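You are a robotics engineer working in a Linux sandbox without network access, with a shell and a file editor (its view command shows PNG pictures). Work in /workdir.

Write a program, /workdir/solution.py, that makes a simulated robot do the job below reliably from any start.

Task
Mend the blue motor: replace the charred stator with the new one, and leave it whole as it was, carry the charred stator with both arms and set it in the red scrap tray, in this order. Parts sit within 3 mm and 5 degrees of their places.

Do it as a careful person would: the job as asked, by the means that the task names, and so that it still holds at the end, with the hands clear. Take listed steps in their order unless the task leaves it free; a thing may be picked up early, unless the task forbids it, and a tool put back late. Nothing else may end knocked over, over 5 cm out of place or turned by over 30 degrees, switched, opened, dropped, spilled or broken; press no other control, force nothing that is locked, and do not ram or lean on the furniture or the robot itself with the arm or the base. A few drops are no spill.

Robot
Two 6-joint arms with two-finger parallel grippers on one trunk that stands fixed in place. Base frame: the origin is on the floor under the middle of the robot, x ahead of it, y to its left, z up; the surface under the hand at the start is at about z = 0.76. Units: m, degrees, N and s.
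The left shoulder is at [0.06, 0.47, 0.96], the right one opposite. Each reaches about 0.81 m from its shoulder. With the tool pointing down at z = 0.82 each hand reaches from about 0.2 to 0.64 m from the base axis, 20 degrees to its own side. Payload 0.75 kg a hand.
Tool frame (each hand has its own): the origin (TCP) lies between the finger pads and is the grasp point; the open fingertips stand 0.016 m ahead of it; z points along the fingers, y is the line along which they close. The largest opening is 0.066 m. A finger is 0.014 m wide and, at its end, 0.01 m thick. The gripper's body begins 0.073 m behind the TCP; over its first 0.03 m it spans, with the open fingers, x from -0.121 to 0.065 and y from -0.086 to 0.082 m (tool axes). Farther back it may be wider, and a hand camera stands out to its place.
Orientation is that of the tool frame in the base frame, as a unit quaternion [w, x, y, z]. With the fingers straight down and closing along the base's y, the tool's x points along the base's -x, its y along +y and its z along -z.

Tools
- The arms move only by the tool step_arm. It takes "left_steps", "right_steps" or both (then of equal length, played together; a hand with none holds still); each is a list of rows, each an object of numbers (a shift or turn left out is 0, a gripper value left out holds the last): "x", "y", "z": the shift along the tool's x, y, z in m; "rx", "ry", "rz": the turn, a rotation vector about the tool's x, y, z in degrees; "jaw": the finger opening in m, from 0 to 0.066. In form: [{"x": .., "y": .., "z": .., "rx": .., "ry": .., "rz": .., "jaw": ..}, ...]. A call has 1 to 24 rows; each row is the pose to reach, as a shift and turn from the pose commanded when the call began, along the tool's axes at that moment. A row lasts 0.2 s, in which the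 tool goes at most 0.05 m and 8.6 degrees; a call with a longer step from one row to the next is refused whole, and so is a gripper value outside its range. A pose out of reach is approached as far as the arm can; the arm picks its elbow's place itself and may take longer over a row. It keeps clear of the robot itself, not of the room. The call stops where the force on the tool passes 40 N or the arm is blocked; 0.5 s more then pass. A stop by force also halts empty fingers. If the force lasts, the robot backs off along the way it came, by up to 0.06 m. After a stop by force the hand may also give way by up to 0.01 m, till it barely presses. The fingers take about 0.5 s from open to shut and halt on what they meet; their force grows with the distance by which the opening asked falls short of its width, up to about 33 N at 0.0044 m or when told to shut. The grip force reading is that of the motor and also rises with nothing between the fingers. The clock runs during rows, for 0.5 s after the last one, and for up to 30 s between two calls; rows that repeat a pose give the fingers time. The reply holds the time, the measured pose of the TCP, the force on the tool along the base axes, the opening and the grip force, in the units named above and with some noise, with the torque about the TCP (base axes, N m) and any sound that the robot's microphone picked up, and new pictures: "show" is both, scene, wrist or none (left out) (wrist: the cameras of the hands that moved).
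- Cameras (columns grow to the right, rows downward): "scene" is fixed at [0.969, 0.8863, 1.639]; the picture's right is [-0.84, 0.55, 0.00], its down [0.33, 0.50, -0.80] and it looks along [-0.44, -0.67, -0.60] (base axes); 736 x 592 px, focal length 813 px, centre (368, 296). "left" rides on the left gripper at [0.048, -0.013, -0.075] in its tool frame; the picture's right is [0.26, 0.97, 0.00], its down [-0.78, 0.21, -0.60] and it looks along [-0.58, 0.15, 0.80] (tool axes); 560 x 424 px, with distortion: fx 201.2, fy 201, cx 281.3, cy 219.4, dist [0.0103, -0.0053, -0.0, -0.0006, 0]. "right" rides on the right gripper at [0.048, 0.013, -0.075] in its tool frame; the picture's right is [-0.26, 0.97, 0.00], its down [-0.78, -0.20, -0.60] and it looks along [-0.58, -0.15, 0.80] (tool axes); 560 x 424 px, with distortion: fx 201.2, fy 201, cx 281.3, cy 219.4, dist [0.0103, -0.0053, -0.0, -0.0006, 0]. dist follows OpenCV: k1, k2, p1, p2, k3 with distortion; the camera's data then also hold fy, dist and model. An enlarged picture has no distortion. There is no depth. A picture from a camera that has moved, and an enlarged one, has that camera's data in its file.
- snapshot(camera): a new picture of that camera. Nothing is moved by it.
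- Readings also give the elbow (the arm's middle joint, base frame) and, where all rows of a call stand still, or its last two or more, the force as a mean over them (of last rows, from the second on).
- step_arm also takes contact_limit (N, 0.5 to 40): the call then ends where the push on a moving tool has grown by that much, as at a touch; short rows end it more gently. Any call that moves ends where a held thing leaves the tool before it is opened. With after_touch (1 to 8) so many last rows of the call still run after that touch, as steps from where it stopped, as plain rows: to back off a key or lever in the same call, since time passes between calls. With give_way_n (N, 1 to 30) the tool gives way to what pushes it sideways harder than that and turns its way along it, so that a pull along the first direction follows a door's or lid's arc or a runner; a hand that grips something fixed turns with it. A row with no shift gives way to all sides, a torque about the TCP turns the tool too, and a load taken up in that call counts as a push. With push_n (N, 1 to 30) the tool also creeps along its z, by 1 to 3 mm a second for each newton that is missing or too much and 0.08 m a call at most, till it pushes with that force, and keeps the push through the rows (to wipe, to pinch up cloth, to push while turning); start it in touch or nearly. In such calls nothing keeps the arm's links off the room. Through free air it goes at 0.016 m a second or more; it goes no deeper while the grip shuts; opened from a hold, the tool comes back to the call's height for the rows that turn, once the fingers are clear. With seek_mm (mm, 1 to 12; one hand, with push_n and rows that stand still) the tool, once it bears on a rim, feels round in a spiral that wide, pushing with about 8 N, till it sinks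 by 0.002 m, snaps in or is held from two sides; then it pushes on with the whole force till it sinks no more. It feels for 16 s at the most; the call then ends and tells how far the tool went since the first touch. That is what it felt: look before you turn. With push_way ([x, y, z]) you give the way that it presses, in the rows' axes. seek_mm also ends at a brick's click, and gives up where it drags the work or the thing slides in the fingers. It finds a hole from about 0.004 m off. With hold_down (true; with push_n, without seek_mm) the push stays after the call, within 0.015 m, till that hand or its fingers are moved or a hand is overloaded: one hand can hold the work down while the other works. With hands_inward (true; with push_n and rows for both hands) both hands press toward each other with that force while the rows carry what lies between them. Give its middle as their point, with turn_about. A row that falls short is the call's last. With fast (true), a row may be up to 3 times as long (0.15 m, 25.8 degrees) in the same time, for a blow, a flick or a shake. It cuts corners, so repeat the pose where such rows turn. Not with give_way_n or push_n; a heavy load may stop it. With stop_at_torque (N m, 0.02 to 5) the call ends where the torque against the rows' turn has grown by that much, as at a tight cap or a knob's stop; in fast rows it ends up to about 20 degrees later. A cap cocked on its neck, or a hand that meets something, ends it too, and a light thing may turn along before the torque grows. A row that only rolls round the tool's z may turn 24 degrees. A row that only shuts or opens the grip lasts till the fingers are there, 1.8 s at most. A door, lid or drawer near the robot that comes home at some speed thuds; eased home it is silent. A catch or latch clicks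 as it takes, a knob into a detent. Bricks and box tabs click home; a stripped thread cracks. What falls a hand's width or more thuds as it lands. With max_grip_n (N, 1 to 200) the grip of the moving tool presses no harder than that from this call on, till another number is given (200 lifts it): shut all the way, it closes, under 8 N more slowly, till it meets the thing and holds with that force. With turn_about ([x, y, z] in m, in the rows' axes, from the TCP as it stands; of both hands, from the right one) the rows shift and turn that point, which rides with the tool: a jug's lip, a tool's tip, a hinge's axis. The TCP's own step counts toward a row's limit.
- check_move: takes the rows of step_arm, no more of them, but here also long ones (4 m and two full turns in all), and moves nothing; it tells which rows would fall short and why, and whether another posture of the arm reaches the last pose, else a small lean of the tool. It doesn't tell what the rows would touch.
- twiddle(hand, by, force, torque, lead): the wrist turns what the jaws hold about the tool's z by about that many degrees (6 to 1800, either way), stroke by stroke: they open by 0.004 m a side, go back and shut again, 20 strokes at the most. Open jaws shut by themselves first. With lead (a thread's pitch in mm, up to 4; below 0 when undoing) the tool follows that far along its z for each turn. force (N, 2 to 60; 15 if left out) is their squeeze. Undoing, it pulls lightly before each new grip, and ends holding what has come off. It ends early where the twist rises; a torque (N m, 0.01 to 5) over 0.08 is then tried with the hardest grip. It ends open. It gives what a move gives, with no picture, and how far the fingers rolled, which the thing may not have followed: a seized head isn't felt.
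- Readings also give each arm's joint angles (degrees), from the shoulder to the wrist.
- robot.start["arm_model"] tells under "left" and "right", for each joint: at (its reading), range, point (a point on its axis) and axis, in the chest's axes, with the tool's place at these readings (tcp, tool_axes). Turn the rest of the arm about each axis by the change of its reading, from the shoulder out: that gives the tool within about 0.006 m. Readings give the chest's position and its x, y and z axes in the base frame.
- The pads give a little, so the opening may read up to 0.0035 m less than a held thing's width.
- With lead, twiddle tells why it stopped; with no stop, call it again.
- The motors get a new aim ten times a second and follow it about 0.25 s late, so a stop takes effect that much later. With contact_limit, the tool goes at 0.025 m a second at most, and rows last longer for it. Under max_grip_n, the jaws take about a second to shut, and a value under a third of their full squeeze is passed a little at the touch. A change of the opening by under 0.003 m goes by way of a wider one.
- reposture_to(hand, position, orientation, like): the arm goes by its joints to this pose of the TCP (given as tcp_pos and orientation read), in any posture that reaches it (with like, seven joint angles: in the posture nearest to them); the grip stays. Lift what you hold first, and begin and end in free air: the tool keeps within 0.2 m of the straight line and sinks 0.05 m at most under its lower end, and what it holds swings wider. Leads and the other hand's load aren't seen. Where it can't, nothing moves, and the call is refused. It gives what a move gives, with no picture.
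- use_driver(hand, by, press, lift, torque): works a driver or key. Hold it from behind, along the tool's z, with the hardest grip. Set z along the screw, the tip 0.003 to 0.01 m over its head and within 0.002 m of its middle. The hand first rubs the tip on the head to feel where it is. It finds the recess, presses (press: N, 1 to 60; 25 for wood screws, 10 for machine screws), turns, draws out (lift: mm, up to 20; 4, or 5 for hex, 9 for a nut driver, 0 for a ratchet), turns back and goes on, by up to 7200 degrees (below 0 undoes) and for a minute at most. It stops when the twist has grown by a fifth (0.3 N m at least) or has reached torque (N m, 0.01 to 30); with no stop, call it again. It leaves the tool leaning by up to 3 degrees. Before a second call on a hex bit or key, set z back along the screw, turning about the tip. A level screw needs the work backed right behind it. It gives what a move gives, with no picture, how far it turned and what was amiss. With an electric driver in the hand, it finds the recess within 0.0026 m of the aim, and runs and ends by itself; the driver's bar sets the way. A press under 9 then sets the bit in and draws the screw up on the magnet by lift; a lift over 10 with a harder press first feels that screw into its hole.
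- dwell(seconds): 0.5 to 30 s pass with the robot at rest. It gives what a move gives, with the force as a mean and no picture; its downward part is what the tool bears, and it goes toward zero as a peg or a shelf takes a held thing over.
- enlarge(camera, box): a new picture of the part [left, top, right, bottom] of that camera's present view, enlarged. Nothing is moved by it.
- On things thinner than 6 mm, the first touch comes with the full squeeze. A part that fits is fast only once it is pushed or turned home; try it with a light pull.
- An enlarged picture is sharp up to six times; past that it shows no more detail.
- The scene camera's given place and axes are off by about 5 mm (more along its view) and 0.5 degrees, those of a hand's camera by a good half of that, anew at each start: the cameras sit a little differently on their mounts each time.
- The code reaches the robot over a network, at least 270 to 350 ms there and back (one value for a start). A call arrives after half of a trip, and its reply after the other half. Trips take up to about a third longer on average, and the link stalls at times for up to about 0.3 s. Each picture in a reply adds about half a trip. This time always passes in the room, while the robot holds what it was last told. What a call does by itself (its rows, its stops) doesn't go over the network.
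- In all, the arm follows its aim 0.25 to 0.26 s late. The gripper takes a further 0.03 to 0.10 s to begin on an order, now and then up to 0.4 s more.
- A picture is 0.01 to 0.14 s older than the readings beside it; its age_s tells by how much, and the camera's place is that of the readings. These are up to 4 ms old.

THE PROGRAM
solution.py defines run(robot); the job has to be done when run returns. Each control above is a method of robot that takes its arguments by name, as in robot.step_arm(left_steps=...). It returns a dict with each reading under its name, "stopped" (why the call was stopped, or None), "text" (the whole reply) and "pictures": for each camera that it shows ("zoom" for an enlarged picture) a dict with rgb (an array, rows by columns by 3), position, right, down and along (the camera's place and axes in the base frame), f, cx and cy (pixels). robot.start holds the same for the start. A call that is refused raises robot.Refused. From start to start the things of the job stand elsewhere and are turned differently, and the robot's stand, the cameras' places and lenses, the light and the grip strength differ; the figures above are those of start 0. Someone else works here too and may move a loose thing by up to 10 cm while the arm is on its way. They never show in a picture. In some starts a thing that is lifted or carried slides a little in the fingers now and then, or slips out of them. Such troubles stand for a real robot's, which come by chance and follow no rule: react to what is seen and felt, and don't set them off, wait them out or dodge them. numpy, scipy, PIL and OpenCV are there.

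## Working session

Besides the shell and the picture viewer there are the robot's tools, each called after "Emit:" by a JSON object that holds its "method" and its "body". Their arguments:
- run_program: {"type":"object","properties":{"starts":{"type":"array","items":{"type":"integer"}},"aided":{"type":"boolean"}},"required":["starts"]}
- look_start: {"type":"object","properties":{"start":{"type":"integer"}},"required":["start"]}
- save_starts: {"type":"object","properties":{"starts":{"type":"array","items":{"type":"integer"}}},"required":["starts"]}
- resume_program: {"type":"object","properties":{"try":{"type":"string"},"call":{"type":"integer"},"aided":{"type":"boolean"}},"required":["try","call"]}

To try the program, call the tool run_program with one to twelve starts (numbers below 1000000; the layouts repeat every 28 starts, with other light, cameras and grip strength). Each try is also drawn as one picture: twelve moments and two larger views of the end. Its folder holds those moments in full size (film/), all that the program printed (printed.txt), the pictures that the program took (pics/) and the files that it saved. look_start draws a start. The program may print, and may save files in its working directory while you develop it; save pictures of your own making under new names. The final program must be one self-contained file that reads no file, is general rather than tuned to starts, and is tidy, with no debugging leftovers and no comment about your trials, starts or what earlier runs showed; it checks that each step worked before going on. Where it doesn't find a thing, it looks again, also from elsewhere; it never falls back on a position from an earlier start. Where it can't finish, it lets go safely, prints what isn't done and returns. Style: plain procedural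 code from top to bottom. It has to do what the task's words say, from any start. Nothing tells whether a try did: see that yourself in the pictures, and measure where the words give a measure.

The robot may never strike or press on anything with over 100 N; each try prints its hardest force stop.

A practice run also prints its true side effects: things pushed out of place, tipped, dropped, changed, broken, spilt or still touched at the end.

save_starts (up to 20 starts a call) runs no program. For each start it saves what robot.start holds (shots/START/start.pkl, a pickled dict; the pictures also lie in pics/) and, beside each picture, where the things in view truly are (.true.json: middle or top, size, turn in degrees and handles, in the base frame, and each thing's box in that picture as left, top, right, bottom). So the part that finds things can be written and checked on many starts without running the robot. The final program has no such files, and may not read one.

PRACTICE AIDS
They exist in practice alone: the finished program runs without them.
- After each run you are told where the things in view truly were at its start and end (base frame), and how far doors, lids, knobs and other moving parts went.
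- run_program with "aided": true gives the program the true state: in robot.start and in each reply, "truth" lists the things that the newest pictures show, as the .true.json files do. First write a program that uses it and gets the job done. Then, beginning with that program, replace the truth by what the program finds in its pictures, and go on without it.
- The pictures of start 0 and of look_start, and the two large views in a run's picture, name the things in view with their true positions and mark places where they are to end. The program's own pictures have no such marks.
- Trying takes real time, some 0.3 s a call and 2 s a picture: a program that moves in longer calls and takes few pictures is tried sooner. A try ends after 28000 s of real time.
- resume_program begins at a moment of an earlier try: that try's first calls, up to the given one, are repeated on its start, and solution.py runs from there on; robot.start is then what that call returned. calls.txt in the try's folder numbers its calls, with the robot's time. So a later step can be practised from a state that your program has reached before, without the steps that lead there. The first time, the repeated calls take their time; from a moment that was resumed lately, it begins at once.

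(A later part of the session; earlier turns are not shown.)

```bash
cd /workdir && cat dev/p6_job.py
```

```text
# ---------------------------------------------------------------- the job
# Each step looks first and returns True if its work is done; else it works, and is called again to check.

IN_MOTOR, ON_REST, IN_TRAY = 0.765, 0.781, 0.764    # the heights of a stator's foot
ON_MOTOR, ON_SHAFT = 0.796, 0.872                   # of the cover's: at home, and caught on the shaft's tip


def spot(name, height=BENCH):
    """A working place. Both arms can lift a stator only close to the bench's edge, midway between them."""
    ahead, left = dict(motor=([0.05, 0.045, 0.035], [-0.15, -0.135, -0.125]),
                       rest=([0.165, 0.15, 0.14], [-0.005, 0.012, 0.022]),
                       cover=([0.11, 0.11, 0.11], [-0.38, -0.37, -0.36]),
                       aside=([0.04, 0.035, 0.025], [0.085, 0.105, 0.115]),
                       waiting=([0.035, 0.03, 0.025], [-0.02, -0.02, -0.025]),
                       tray=([0.07, 0.06, 0.045], [0.185, 0.175, 0.16]))[name]
    edge, edges = world["edge"], [0.388, 0.438, 0.488]
    return np.array([edge + np.interp(edge, edges, ahead), np.interp(edge, edges, left), height])


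def footing(point):
    """The height at which a stator's foot stands at a place."""
    for name, reach, height in (("housing", 0.05, IN_MOTOR), ("rest", 0.03, ON_REST), ("tray", 0.08, IN_TRAY)):
        if name in places and gap(point, places[name][0]) < reach:
            return height
    return BENCH


def find_stator(robot, name):
    if name == "new stator" and "rest" not in places:
        return find(robot, name, ON_REST)
    stator = find(robot, name, footing(places[name][0]))
    return stator if abs(stator[0][2] - footing(stator[0])) < 0.002 else find(robot, name, footing(stator[0]))


def slack():
    """A dragged thing moves by jerks, so each round of a step accepts it a little farther from its place."""
    return 0.002 * world["round"]


def get_bearings(robot):
    """Ties the scene camera to the hands by the new stator, which all three see, and finds the bench's edge."""
    scene_view(robot)
    before = find_stator(robot, "new stator")
    seen = near_shaft(robot, "new stator", {hand: (HIGH_GRIP, False) for hand in BOTH}, [0.05])
    stator = find_stator(robot, "new stator")
    require(gap(stator[0], before[0]) < 0.004, "the new stator has moved")
    view = scene_view(robot, stator[0] + UP * 0.04)
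    shown = fit(view, STATOR, stator, doubt(view, stator, 0.02, 0.015, 0.2, 0))[0][0]
    foot = at_height((seen["left"][0] + seen["right"][0]) / 2, ON_REST)
    require(np.linalg.norm(foot - shown) < 0.06, "the cameras disagree about the new stator")
    world["offset"] = world["offset"] + foot - shown
    places["new stator"] = foot, stator[1]
    stand_by(robot)
    world["edge"] = bench_edge(scene_view(robot))
    print("offset", world["offset"], "edge", world["edge"], [seen[h][0] for h in BOTH])  #D
    return True


def clear_tray(robot):
    """Drags the tray left of the place where the charred stator is set aside."""
    tray = find(robot, "tray", BENCH)
    least = spot("aside")[1] + 0.18 + 0.1 * abs(np.sin(np.radians(wrap(yaw_of(tray), 90))))
    if tray[0][1] > least - 0.006 - slack():
        return True
    homes.setdefault("tray", tray)
    drag_tray(robot, np.array([0, least + 0.006 - tray[0][1], 0]))


def push_rest_back(robot):
    """Drags the new stator, on its rest, behind the places where the motor and the charred stator will stand."""
    stator = find_stator(robot, "new stator")
    if gap(stator[0], spot("rest")) < 0.009 + slack():
        return True
    grip_shaft(robot, "new stator", {"left": (LOW_GRIP, False)})
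    homes.setdefault("rest", stator)
    slide(robot, "left", flat(spot("rest") - stator[0]))
    leave_shaft(robot, ["left"])
    places["new stator"] = spot("rest", ON_REST), stator[1]


def cover_is_loose():
    """The cover pops as it comes off, and snaps as it goes home."""
    return world["heard"].rfind("pop") > world["heard"].rfind("snap")


def pull_cover(robot, load):
    """Pulls straight up until the cover pops off, and then draws it off the shaft."""
    seat = carried(load)
    while not cover_is_loose():
        seat = carried(load)
        require(seat[2] < ON_MOTOR + 0.004, "the fingers slide up the cover's hub")
        require(sag(["right"]) < 0.06 and not shift(robot, ["right"], UP * 0.005), "the cover doesn't come off")
        log_glide(load)  #D
    turn = places.pop("motor")[1]
    for name, height in (("housing", BENCH), ("charred stator", IN_MOTOR), ("cover", ON_MOTOR)):
        places[name] = at_height(seat, height), turn
    load["name"] = "cover"
    for height in (0.03, 0.06, 0.1, 0.135):
        glide(robot, load, 0.6 * flat(seat - carried(load)) + UP * (ON_MOTOR + height - carried(load)[2]), 0.005)


def park_cover(robot, load):
    hoist(robot, load, ON_MOTOR + 0.13)
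    carry(robot, load, spot("cover", ON_MOTOR + 0.135), 0.01, 0.3, 0.01)
    glide(robot, load, spot("cover", BENCH + 0.04) - carried(load), 0.01)
    lower(robot, load, spot("cover"))
    leave_cover(robot)


def join_up(stator):
    """From here on the cover, the housing and the stator between them are one thing."""
    places["motor"] = places.pop("cover")
    del places["housing"], places[stator]


def open_motor(robot):
    """Drags the motor between the arms, pulls its cover off and lays that aside."""
    if "cover" in places and gap(places["cover"][0], places["housing"][0]) < 0.02:
        join_up("charred stator")
    if "cover" in places:
        find(robot, "housing", BENCH)
        cover = find(robot, "cover", BENCH)
        if gap(cover[0], spot("cover")) < 0.07:
            return True
        return park_cover(robot, take_cover(robot, "cover", easy_pitch("right", cover[0] + UP * 0.19)))
    motor = find(robot, "motor", ON_MOTOR)
    target = spot("motor", ON_MOTOR) + 0.5 * flat(places["new stator"][0] - spot("rest")) + [0.002, 0.005, 0]
    pitch = max(easy_pitch("right", motor[0] + UP * 0.05), easy_pitch("right", target + UP * 0.19))
    load = take_cover(robot, "motor", max(pitch, 10 if world["round"] % 2 else 22))
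    relax(robot, ["right"])
    gripped, merit = look_at(robot, "motor", motor)
    motor = gripped if merit > 0.62 else motor
    log_found("motor", motor)  #D
    homes.setdefault("motor", motor)
    slide(robot, "right", target - motor[0])
    mark("pop")  #D
    pull_cover(robot, load)
    park_cover(robot, load)


def shift_charred(robot, target, upper, clearance):
    """Carries the charred stator with both hands from where it was just found to a place."""
    load = take_stator(robot, "charred stator", upper)
    mark("gripped")  #D
    hoist(robot, load, clearance)
    carry(robot, load, at_height(target, clearance))
    lower(robot, load, target)
    leave_shaft(robot, BOTH)


def take_out_charred(robot):
    stator = find_stator(robot, "charred stator")
    if gap(stator[0], spot("aside")) < 0.02:
        return True
    shift_charred(robot, spot("aside"), "right", 0.82)


def feel_for_seat(robot, load):
    """Moves a stator that stands lightly on the rim of its seat round in a small circle, until it drops in."""
    rim, offset = carried(load)[2], np.zeros(3)
    for angle in range(0, 405, 45):
        shift(robot, BOTH, 0.008 * about_z(angle)[:, 0] - offset)
        log_glide(load)  #D
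        offset = 0.008 * about_z(angle)[:, 0]
        if carried(load)[2] < rim - 0.0035:
            break
    shift(robot, BOTH, -0.6 * offset)
    return carried(load)[2] < rim - 0.003


def draw_near(robot, load):
    """Drags the rest, by the stator on it, as near as the housing and the charred stator allow."""
    start = carried(load)
    points = [start + [x, y, 0] for x in np.arange(-0.04, 0, 0.002) for y in (0, -0.005, 0.005, -0.01, 0.01)]
    target = next((point for point in points if gap(point, places["housing"][0]) > 0.163
                   and gap(point, places["charred stator"][0]) > 0.142), start)
    print("draw near", start, target)  #D
    for _ in range(4):
        if carried(load)[0] < target[0] + 0.004:
            break
        glide(robot, load, 0.7 * flat(target - carried(load)) + UP * (0.024 - sag(BOTH)))


def put_in_new(robot):
    """Sets the new stator on its seat at the bottom of the housing."""
    seat = at_height(find(robot, "housing", BENCH)[0], IN_MOTOR)
    stator = find_stator(robot, "new stator")
    if is_seated("new stator"):
        return True
    load = take_stator(robot, "new stator", "left")
    homes.setdefault("rest", stator)
    mark("gripped")  #D
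    if "rest" not in places:
        draw_near(robot, load)
        places["rest"] = at_height(carried(load), BENCH), stator[1]
    clearance = 0.824 if gap(stator[0], seat) > 0.01 else 0.78
    hoist(robot, load, clearance)
    carry(robot, load, at_height(seat, clearance))
    mark("over")  #D
    for _ in range(2):
        if lower(robot, load, seat, 0.012, -0.011) < 0.0035 or not feel_for_seat(robot, load):
            break
    lower(robot, load, carried(load) - UP * 0.002, press=0.002)
    leave_shaft(robot, BOTH)


def twist_to_holes(robot, hand, stator):
    """How far the new stator has to turn for its leads to lie to the housing's holes as the old one's did."""
    view, stator = hand_view(robot, hand), upright(stator[0], yaw_of(places["housing"]))
    stator = fit(view, SEATED, stator, doubt(view, stator, 0.003, 0.003, 0.3, 1))[0]
    housing = on_axis(stator, BENCH - IN_MOTOR), stator[1]
    (holes, holes_clear), (leads, leads_clear) = turn_by_holes(view, HOUSING, housing), turn_by_leads(view, stator)
    print("twist", holes, holes_clear, leads, leads_clear, housing[0] - stator[0]); tr(NEW, BOT)  #D
    require(holes_clear > 1.5 and leads_clear > 0.7, "the stator's leads or the housing's holes don't show")
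    return np.clip(wrap(holes - leads), -60, 60)


def turn_new(robot):
    """Turns the new stator on its seat, by its shaft."""
    find(robot, "housing", BENCH)
    hand, stator = "right", find_stator(robot, "new stator")
    pitch, yaw = easy_pitch(hand, stator[0] + UP * 0.14, 0), heading(outward(hand, stator[0]))
    stator = hover_over(robot, "new stator", [0.22], pitch)
    for _ in range(4):
        settle(robot, {hand: (stator[0] + UP * (0.19 + wider() / 2), pointing(yaw, pitch + 6))}, 0.02, 0.012, OPEN)
        stator = sight(robot, hand, "new stator", stator)
        twist = twist_to_holes(robot, hand, stator)
        if abs(twist) < 2:
            return True
        turn = pointing(yaw - twist / 2, pitch)
        settle(robot, {hand: (on_axis(stator, 0.16), turn)}, 0.004, jaw=0.04)
        settle(robot, {hand: (on_axis(stator, 0.132) - 0.002 * turn[:, 0], turn)})
        jaws(robot, [hand], 0)
        require(0.012 < opening(hand) < 0.017, "the fingers missed the shaft")
        point, turn = true_tool(hand)
        for _ in range(2):
            move(robot, {hand: (point, about_z(twist) @ turn)})
        jaws(robot, [hand], 0.04)


def line_up_cover(robot, load, target, turn):
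    """Levels the held cover, turns it like the housing and brings its hub over the shaft, by the scene camera."""
    for _ in range(4):
        foot = carried(load)
        cover, merit = locate(scene_view(robot, foot + UP * 0.02), "cover", (foot, turn), 3)
        require(merit > 0.58, "the cover isn't seen in the hand")
        load["offset"] = middle(load["hands"]) - at_height(on_axis(cover, 0.038), foot[2])
        log_found("cover", cover); print("   hub", carried(load))  #D
        if gap(carried(load), target) < 0.002 and lean_of(cover) < 1.5 and abs(yaw_of(cover) - heading(turn[:, 0])) < 2:
            return
        load["turn"] = upright(foot, heading(turn[:, 0]))[1] @ cover[1].T @ true_tool("right")[1]
        glide(robot, load, flat(target - carried(load)))


def close_motor(robot):
    """Sets the cover back over the shaft, hole over hole, and presses it until it snaps home."""
    if "motor" in places:
        find(robot, "motor", ON_MOTOR)
        return True
    hand, housing, cover = "right", find(robot, "housing", BENCH), find(robot, "cover", BENCH)
    target, twist = at_height(find_stator(robot, "new stator")[0], ON_MOTOR), wrap(yaw_of(housing) - yaw_of(cover))
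    pitch = max(easy_pitch(hand, cover[0] + UP * 0.05), easy_pitch(hand, target + UP * 0.19))
    load = take_cover(robot, "cover", pitch, heading(outward(hand, target)) - twist)
    mark("cover gripped")  #D
    hoist(robot, load, ON_MOTOR + 0.13)
    load["turn"], places["cover"] = about_z(twist) @ load["turn"], (carried(load), housing[1])
    carry(robot, load, target + UP * 0.13, 0.006, 0.3, 0.01)
    glide(robot, load, flat(target - carried(load)) + UP * (target[2] + 0.125 - carried(load)[2]))
    mark("cover over")  #D
    for _ in range(4):
        line_up_cover(robot, load, target, housing[1])
        if lower(robot, load, target + UP * 0.086, 0.02, 0.002, True) < 0.003:
            lower(robot, load, target + UP * 0.068, 0.006, 0.002, True)
        if carried(load)[2] < ON_MOTOR + 0.072:
            lower(robot, load, target, 0.016, 0.016)
        print("left over", carried(load)[2] - ON_MOTOR)  #D
        if not cover_is_loose():
            leave_cover(robot)
            return join_up("new stator")
        if 0.068 < carried(load)[2] - ON_MOTOR < 0.084:
            load["offset"][2] += carried(load)[2] - ON_SHAFT
        hoist(robot, load, carried(load)[2] + 0.012)
    park_cover(robot, load)


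def motor_home(robot):
    """Drags the motor back to where it stood, short of the place where the charred stator is to wait."""
    motor, (home, turn) = find(robot, "motor", ON_MOTOR), homes["motor"]
    away = flat(home - spot("waiting"))
    home = home + unit(away) * np.clip(0.19 - np.linalg.norm(away), 0, 0.025)
    twist = wrap(heading(turn[:, 0]) - yaw_of(motor))
    if gap(motor[0], home) < 0.01 + slack() and abs(twist) < 10:
        return True
    take_cover(robot, "motor", max(easy_pitch("right", point + UP * 0.05) for point in (home, motor[0])))
    relax(robot, ["right"])
    slide(robot, "right", flat(home - motor[0]), twist)
    leave_cover(robot)
    places["motor"] = home, turn


def make_way(robot):
    """Carries the charred stator out of the way of the tray."""
    if gap(find_stator(robot, "charred stator")[0], spot("waiting")) < 0.015:
        return True
    shift_charred(robot, spot("waiting"), "left", 0.785)


def fetch_tray(robot):
    """Drags the tray to where both arms reach into it."""
    tray = find(robot, "tray", BENCH)
    if gap(tray[0], spot("tray")) < 0.012 + slack():
        return True
    homes.setdefault("tray", tray)
    drag_tray(robot, spot("tray") - tray[0], -wrap(yaw_of(tray), 90) * 0.7)


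def scrap_charred(robot):
    """Carries the charred stator with both arms and sets it in the tray."""
    tray, stator = find(robot, "tray", BENCH), find_stator(robot, "charred stator")
    if gap(stator[0], tray[0]) < 0.045 and lean_of(stator) < 3:
        return True
    shift_charred(robot, at_height(tray[0], IN_TRAY) + tray[1] @ [0.02, -0.012, 0], "right", 0.815)


def tray_home(robot):
    tray = find(robot, "tray", BENCH)
    home = homes.get("tray", tray)
    twist = wrap(yaw_of(home) - yaw_of(tray), 90)
    if gap(tray[0], home[0]) < 0.02 + slack() and abs(twist) < 15:
        return True
    by = flat(home[0] - tray[0])
    drag_tray(robot, by, twist)
    places["charred stator"] = places["charred stator"][0] + by, places["charred stator"][1]


def rest_home(robot):
    rest, home = find(robot, "rest", BENCH), homes["rest"]
    if gap(rest[0], home[0]) < 0.022 + slack():
        return True
    drag_empty_rest(robot, flat(home[0] - rest[0]))


JOB = [(get_bearings, "finding the new stator"), (clear_tray, "making room beside the tray"),
       (push_rest_back, "making room beside the new stator"), (open_motor, "opening the motor"),
       (take_out_charred, "taking the charred stator out"), (put_in_new, "seating the new stator"),
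       (turn_new, "turning the new stator to its place"), (close_motor, "closing the motor"),
       (motor_home, "putting the motor back"), (make_way, "making way for the tray"),
       (fetch_tray, "fetching the tray"), (scrap_charred, "setting the charred stator in the tray"),
       (tray_home, "putting the tray back"), (rest_home, "putting the stator rest back")]


def let_go(robot):
    """Sets down what the hands still hold, opens them and draws them back."""
    load, world["load"] = world["load"], None
    if load and any(opening(hand) > load["width"] for hand in load["hands"]):
        lower(robot, dict(load, width=-1), at_height(carried(load), BENCH), 0.012)
    low = [hand for hand in BOTH if tool(hand)[0][2] < CRUISE - 0.04]
    if low:
        relax(robot, low)
        for hand in low:
            jaws(robot, [hand], min(opening(hand) + 0.02, OPEN))
        move(robot, {hand: (tool(hand)[0] + UP * 0.03 - 0.06 * tool(hand)[1][:, 2], true_tool(hand)[1])
                     for hand in low}, 0.012)


def see_through(robot, step):
    """Repeats a step until it finds its work done; after a mishap it lets go and looks anew."""
    for number in range(8):
        world["round"] = number
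        try:
            if world.pop("mishap", False):
                let_go(robot)
                slant.update(left=np.eye(3), right=np.eye(3))
            mark(step.__name__)  #D
            stand_by(robot)
            if step(robot):
                return True
        except (RuntimeError, robot.Refused) as trouble:
            print(f"Trouble: {trouble}")
            world["mishap"] = True
    return False


def run(robot):
    robot = begin(robot)  #D
    world.update(offset=np.zeros(3), load=None, heard="")
    note(robot.start)
    for hand in BOTH:
        slant[hand], aim[hand] = np.eye(3), tool(hand)
        calibrate_mount(hand, robot.start["pictures"][hand])
    undone, halted = [], False
    for step, words in JOB:
        if halted or not see_through(robot, step):
            undone.append(words)
            halted = halted or step not in (turn_new, tray_home)
    try:
        let_go(robot)
        stand_by(robot)
    except (RuntimeError, robot.Refused) as trouble:
        undone.append(f"taking the hands clear ({trouble})")
    mark("end")  #D
    print(f"Not done: {', '.join(undone)}." if undone else "The motor is mended and the charred stator is in the tray.")
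```

```bash
cd /workdir && cat dev/p3_motion.py dev/p4_look.py dev/p2_camera.py dev/p0_head.py
```

```text
# ---------------------------------------------------------------- the robot

SHOULDER = {"left": np.array([0.06, 0.47, 0.96]), "right": np.array([0.06, -0.47, 0.96])}
BOTH = ("left", "right")
OPEN = 0.066
CRUISE = 1.02   # the height at which an empty hand clears every part
now = {}        # the robot's newest readings
aim = {}        # by hand: the pose last commanded
mount = {}      # by hand: how far its fingers lie from where its camera's data put them
slant = {}      # by hand: the rotation, in its own axes, from its orientation as read to its true one
places = {}     # by name: the pose in which a thing was last seen or left
homes = {}      # by name: the pose in which a thing stood before it was first touched
world = {}      # the bench's edge, the scene camera's data, the sounds heard, the load and the step's round


def require(condition, trouble):
    if not condition:
        raise RuntimeError(trouble)


def note(reply):
    now.update(reply)
    world["heard"] += " ".join(re.findall(r"heard:.*", reply["text"]))
    log_reply(reply)  #D
    return reply


def tool(hand):
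    w, x, y, z = now[hand + "_orientation"]
    return np.array(now[hand + "_tcp_pos"]), Rotation.from_quat([x, y, z, w]).as_matrix()


def true_tool(hand):
    return tool(hand)[0], tool(hand)[1] @ slant[hand]


def opening(hand):
    return now[hand + "_opening"]


def middle(hands):
    return np.mean([tool(hand)[0] for hand in hands], 0)


def sag(hands):
    """How far the hands hang under their commands: the more they bear, the farther."""
    return np.mean([aim[hand][0][2] - tool(hand)[0][2] for hand in hands])


def pointing(yaw, pitch):
    """Fingers pitched forward from straight down, toward the heading yaw, closing level."""
    return about_z(yaw) @ spin([0, -np.radians(pitch), 0]) @ np.diag([-1.0, 1.0, -1.0])


def outward(hand, point):
    return unit(flat(point - SHOULDER[hand]))


def facing(hand, point, pitch):
    """A hand's pose at a point, pitched in its arm's plane."""
    return point, pointing(heading(outward(hand, point)), pitch)


def arm_shape(hand, pose):
    """How far the wrist is from the shoulder, and how much it is bent down, for a hand's pose."""
    wrist = pose[0] - 0.2 * pose[1][:, 2] - SHOULDER[hand]
    span = np.linalg.norm(wrist)
    forearm = 90 + np.degrees(np.arcsin(wrist[2] / span) - np.arccos(min(span / 0.606, 1)))
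    return span, forearm - angle_between(pose[1][:, 2], -UP)


def easy_pitch(hand, point, least=5):
    """The steepest pitch with which the arm reaches a point without stretching out."""
    return next((pitch for pitch in range(least, 62) if arm_shape(hand, facing(hand, point, pitch))[0] < 0.555), 62)


def grip_pitch(hand, point, level):
    """The pitch for gripping a shaft at a point: nearly level, the wrist clearly bent up, or else clearly bent down."""
    pitches, bend = (range(76, 85, 2), -8) if level else (range(2, 63, 3), 10.5)
    bends = np.array([arm_shape(hand, facing(hand, at_height(point, 0.89), pitch))[1] for pitch in pitches])
    return np.interp(-bend, -bends, pitches)


def wrist_angles(hand, pose):
    """Pitch (below zero), lean out of the arm's plane, and roll of a hand's pose."""
    return Rotation.from_matrix(facing(hand, pose[0], 0)[1].T @ pose[1]).as_euler("YXZ", degrees=True)


def wrist_pose(hand, point, angles):
    return point, facing(hand, point, 0)[1] @ Rotation.from_euler("YXZ", angles, degrees=True).as_matrix()


def in_plane(hand, point, turn):
    """A well pitched hand is yawed into its arm's plane: a nearly straight wrist can't lean out of it."""
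    if turn[2, 2] > -0.87:
        turn = about_z(heading(outward(hand, point)) - heading(turn[:, 2])) @ turn
    return point, turn


def command(robot, targets, speed, jaw=None, **options):
    """Sends the hands together to commanded poses, at so many m a row; tells why they stopped short."""
    ends, count = {}, 1
    for hand, target in targets.items():
        ends[hand] = a, b = wrist_angles(hand, aim[hand]), wrist_angles(hand, target)
        turn = np.linalg.norm(b - a) + 1.2 * angle_between(outward(hand, target[0]), outward(hand, aim[hand][0]))
        count = int(np.ceil(max(count, np.linalg.norm(target[0] - aim[hand][0]) / speed, turn / 7.5)))
    steps, paths = {}, {}
    for hand, (a, b) in ends.items():
        start, way = aim[hand][0], targets[hand][0] - aim[hand][0]
        paths[hand] = [wrist_pose(hand, start + part * way, a + part * (b - a))
                       for part in np.arange(min(count, 24) + 1) / count]
        steps[hand + "_steps"] = rows = []
        for pose in paths[hand][1:]:
            by, turn = compose(inverse(aim[hand]), pose)
            rows.append(dict(zip(("x", "y", "z", "rx", "ry", "rz"),
                                 np.r_[by, Rotation.from_matrix(turn).as_rotvec(degrees=True)].tolist())))
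        if jaw is not None:
            rows[0]["jaw"] = jaw
    reply = note(robot.step_arm(**steps, **options))
    short = re.search(r"(\w+) hand out of reach.*?row (\d+)", reply["text"])
    for hand, path in paths.items():
        aim[hand] = tool(hand) if reply["stopped"] else path[int(short[2]) - (short[1] == hand) if short else -1]
    if reply["stopped"] or short or count <= 24:
        return reply["stopped"] or (short and short[0])
    return command(robot, targets, speed, **options)


def move(robot, goals, speed=0.025, **options):
    """Takes the hands to true poses, allowing for how they trail their commands."""
    targets = {}
    for hand, (point, turn) in goals.items():
        here, present = true_tool(hand)
        targets[hand] = in_plane(hand, aim[hand][0] + point - here, turn @ present.T @ aim[hand][1])
    return command(robot, targets, speed, **options)


def settle(robot, goals, tolerance=0.002, speed=0.012, jaw=None):
    """Takes the hands through free air to true poses, and makes up for what they fall short."""
    for _ in range(5):
        move(robot, goals, speed, jaw=jaw)
        require(not now["stopped"], f"a hand met something ({now['stopped']})")
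        jaw, miss = None, max(np.linalg.norm(tool(hand)[0] - goals[hand][0]) for hand in goals)
        if miss < tolerance:
            return
    require(miss < tolerance + 0.007, "a hand doesn't get to its place")


def shift(robot, hands, by, speed=0.004):
    """Shifts the hands' commands by a vector."""
    return command(robot, {hand: in_plane(hand, aim[hand][0] + by, aim[hand][1]) for hand in hands}, speed)


def jaws(robot, hands, width):
    command(robot, {hand: aim[hand] for hand in hands}, 1, width)


def relax(robot, hands):
    """Takes the strain out of the arms, so that the hands neither push nor pull."""
    command(robot, {hand: in_plane(hand, tool(hand)[0] + UP * 0.005, tool(hand)[1]) for hand in hands}, 0.01)


def travel(robot, hand, pose):
    """Takes an empty hand up, and then across to a place over a pose."""
    point, turn = true_tool(hand)
    if point[2] < CRUISE - 0.04:
        point = flat(point) + UP * CRUISE
        pitch = angle_between(turn[:, 2], -UP)
        if pitch < easy_pitch(hand, point):
            turn = spin(turn[:, 1] * np.radians(pitch - easy_pitch(hand, point))) @ turn
        move(robot, {hand: (point, turn)}, 0.02)
        require(tool(hand)[0][2] > CRUISE - 0.06, "a hand doesn't come up")
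    point, turn = in_plane(hand, flat(pose[0]) + UP * max(pose[0][2], CRUISE), pose[1] @ slant[hand].T)
    like = list(now[hand + "_joint angles"][:4]) + [0, float(arm_shape(hand, (point, turn))[1]), 0]
    note(robot.reposture_to(hand=hand, position=point.tolist(), like=like,
                            orientation=np.roll(Rotation.from_matrix(turn).as_quat(), 1).tolist()))
    aim[hand] = tool(hand) if now["stopped"] else (point, turn)
    require(not now["stopped"], f"a hand met something ({now['stopped']})")


def stand_by(robot):
    """Takes both hands to their own sides, clear of the things and of the scene camera's view."""
    for hand in sorted(BOTH, key=lambda hand: -tool(hand)[0][2]):
        pose = facing(hand, SHOULDER[hand] * [1, 0.75, 1] + [0.28, 0, 0.09], 10)
        if np.linalg.norm(tool(hand)[0] - pose[0]) > 0.04:
            travel(robot, hand, pose)
# ---------------------------------------------------------------- looking

SHAPES = {"motor": MOTOR, "cover": COVER, "housing": HOUSING, "new stator": STATOR, "charred stator": STATOR,
          "rest": REST, "tray": TRAY}


def upright(point, yaw=0.0):
    return point, about_z(yaw)


def at_height(point, height):
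    return flat(point) + UP * height


def gap(a, b):
    return np.linalg.norm(flat(a - b))


def yaw_of(pose):
    return heading(pose[1][:, 0])


def lean_of(pose):
    return angle_between(pose[1][:, 2], UP)


def has_corners(name):
    return "blocks" in SHAPES[name]


def others(name, point):
    """The things that may hide a part, as they stand to it when it is at a point."""
    return [(SHAPES[other], (pose[0] - point, pose[1])) for other, pose in places.items() if other != name]


def is_seated(name):
    """Whether a part was last seen standing in the middle of the housing."""
    return (SHAPES[name] is STATOR and "housing" in places and lean_of(places[name]) < 2
            and gap(places[name][0], places["housing"][0]) < 0.0025)


def scene_view(robot, point=None, half=0.14):
    """The scene camera's picture, or an enlarged one around a point, placed as the hands found it."""
    if point is None:
        picture = note(robot.snapshot(camera="scene"))["pictures"]["scene"]
        world["camera"] = {key: picture[key] for key in ("position", "right", "down", "along", "f", "cx", "cy")}
        world["corner"] = np.array(picture["rgb"].shape[1::-1])
    else:
        camera, point = world["camera"], point - world["offset"]
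        size = camera["f"] * half / ((point - camera["position"]) @ camera["along"]) * np.array([1, 0.8])
        corner = np.clip(project(camera, point) - size, 0, world["corner"] - 2 * size)
        box = [int(x) for x in np.r_[corner, corner + 2 * size]]
        picture = note(robot.enlarge(camera="scene", box=box))["pictures"]["zoom"]
    return prepare(dict(picture, position=picture["position"] + world["offset"]))


def locate(view, name, guess, lean, aim=0):
    """A part's pose in a picture, at the height of the guess, and its merit."""
    shape, hiding = SHAPES[name], others(name, guess[0])
    pose, merit = fit(view, shape, guess, doubt(view, guess, 0.012, 0.008, lean, aim, 14 * has_corners(name)), hiding)
    turn, clear = 0, 0
    if name == "new stator":
        turn, clear = turn_by_leads(view, pose, hiding)
    elif name in ("motor", "cover", "housing"):
        turn, clear = turn_by_holes(view, shape, pose, hiding)
    ray = pose[0] + pose[1][:, 2] * 0.04 - view["position"]
    point = pose[0] + ray * (guess[0][2] - pose[0][2]) / ray[2]
    return (point, pose[1] @ about_z(turn * (clear > 1.3))), merit


def look_at(robot, name, guess):
    """A part's pose near a guess, upright unless the scene camera plainly shows it leaning, and its merit."""
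    view = scene_view(robot, guess[0] + UP * 0.04, 0.2 if name == "tray" else 0.15)
    pose, merit = locate(view, name, guess, 0.2)
    if SHAPES[name] is STATOR and merit < 0.95:
        leaning, better = locate(view, name, guess, 5 if merit > 0.55 else 10)
        if lean_of(leaning) > 3 and better > merit + 0.03:
            return leaning, better
    return pose, merit


def sightings(robot, name, height):
    """Poses and merits of a part: where it was last, wherever the scene camera shows it, then by the hands' cameras."""
    yaw = yaw_of(places[name]) if name in places else -90
    if name in places:
        yield look_at(robot, name, upright(at_height(places[name][0], height), yaw))
    for turn in (0, 30):
        for guess in likely_places(scene_view(robot), SHAPES[name], height):
            yield look_at(robot, name, upright(guess, yaw + turn))
    for hand in BOTH:
        view = hand_view(robot, hand)
        for guess in likely_places(view, SHAPES[name], height):
            pose, merit = locate(view, name, upright(guess, yaw), 0.2, 3)
            yield upright(pose[0], yaw_of(pose)), merit


def find(robot, name, height):
    """The pose of a part that stands at a height."""
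    twins = [pose[0] for other, pose in places.items() if other != name and SHAPES[other] is SHAPES[name]]
    for pose, merit in sightings(robot, name, height):
        if merit > 0.62 and all(gap(pose[0], twin) > 0.06 for twin in twins):
            places[name] = pose
            log_found(name, pose)  #D
            return pose
    require(False, f"the {name} isn't seen")


def hand_view(robot, hand):
    """A new picture from a hand's camera, placed by the fingers' mount and the hand's true orientation."""
    view = prepare(note(robot.snapshot(camera=hand))["pictures"][hand])
    point, turn = tool(hand)
    error = turn @ slant[hand] @ turn.T
    view["position"] = point + error @ (view["position"] - point - turn @ mount[hand])
    for axis in ("right", "down", "along"):
        view[axis] = error @ view[axis]
    hide_fingers(view, true_tool(hand), opening(hand))
    return view


def calibrate_mount(hand, picture):
    point, turn = tool(hand)
    pose = fit(prepare(picture), finger_edges(opening(hand)), (point, turn), np.diag([0.003] * 3 + [1e-4] * 3) ** 2)[0]
    mount[hand] = (pose[0] - point) @ turn


def sight(robot, hand, name, guess, rough=False):
    """Where a standing part is for this hand; the way its axis shows corrects the hand's slant."""
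    view, point = hand_view(robot, hand), tool(hand)[0]
    cover = doubt(view, guess, 0.02 if rough else 0.005, 0.008 if rough else 0.004, 0.3, 3 if rough else 1.5,
                  4 * has_corners(name))
    shape, hiding = SHAPES[name], others(name, places[name][0])
    if is_seated(name):
        shape, hiding = SEATED, [other for other in hiding if other[0] is not HOUSING]
    pose, merit = fit(view, shape, guess, cover, hiding)
    require(merit > 0.58, f"the {hand} hand doesn't see the {name}")
    level = swing(pose[1][:, 2], guess[1][:, 2])
    slant[hand] = tool(hand)[1].T @ level @ true_tool(hand)[1]
    return point + level @ (pose[0] - point), level @ pose[1]
# ---------------------------------------------------------------- the hands' own fingers in their cameras

def finger_edges(opening):
    """The fingers' outer edges as seen from the hand's camera, in the tool frame."""
    lines = []
    for side in (-1, 1):
        def at(x, y, z):
            return (x + 0.0034, side * (opening / 2 + y), z - 0.0006)
        lines += [(at(-0.0051, 0, 0.016), at(0.0051, 0, 0.016), 3),
                  (at(-0.0051, 0, 0.016), at(-0.0152, 0.0027, -0.014), 1),
                  (at(0.0051, 0.0017, 0.016), at(0.0114, 0.014, -0.014), 1)]
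    return dict(circles=[], walls=[], solid=[], lines=lines, paint=[], pitch=0.0015)


def hide_fingers(view, tool, opening):
    """Marks the part of a hand camera's picture that its own fingers fill."""
    for side in (-1, 1):
        corners = np.array([(-0.0065, -0.001, 0.0175), (0.0065, -0.001, 0.0175), (0.0065, 0.003, 0.0175),
                            (0.013, 0.016, -0.014), (0.016, 0.034, -0.032), (0.012, 0.042, -0.046),
                            (-0.036, 0.005, -0.075), (0.012, 0.004, -0.075), (0, 0.04, -0.075)])
        corners[:, 1] = side * (corners[:, 1] + opening / 2)
        corners[:, 0] += 0.0034
        hull = cv2.convexHull(np.clip(project(view, placed(tool, corners)), -3000, 3000).astype(np.int32))
        cv2.fillConvexPoly(view["clear"], hull, 0)
"""Mend the blue fan motor and take the charred stator to the scrap tray with both arms."""
import re

import cv2
import numpy as np
from scipy.ndimage import gaussian_filter1d, minimum_filter1d
from scipy.spatial.transform import Rotation

UP = np.array([0.0, 0.0, 1.0])
BENCH = 0.76
```

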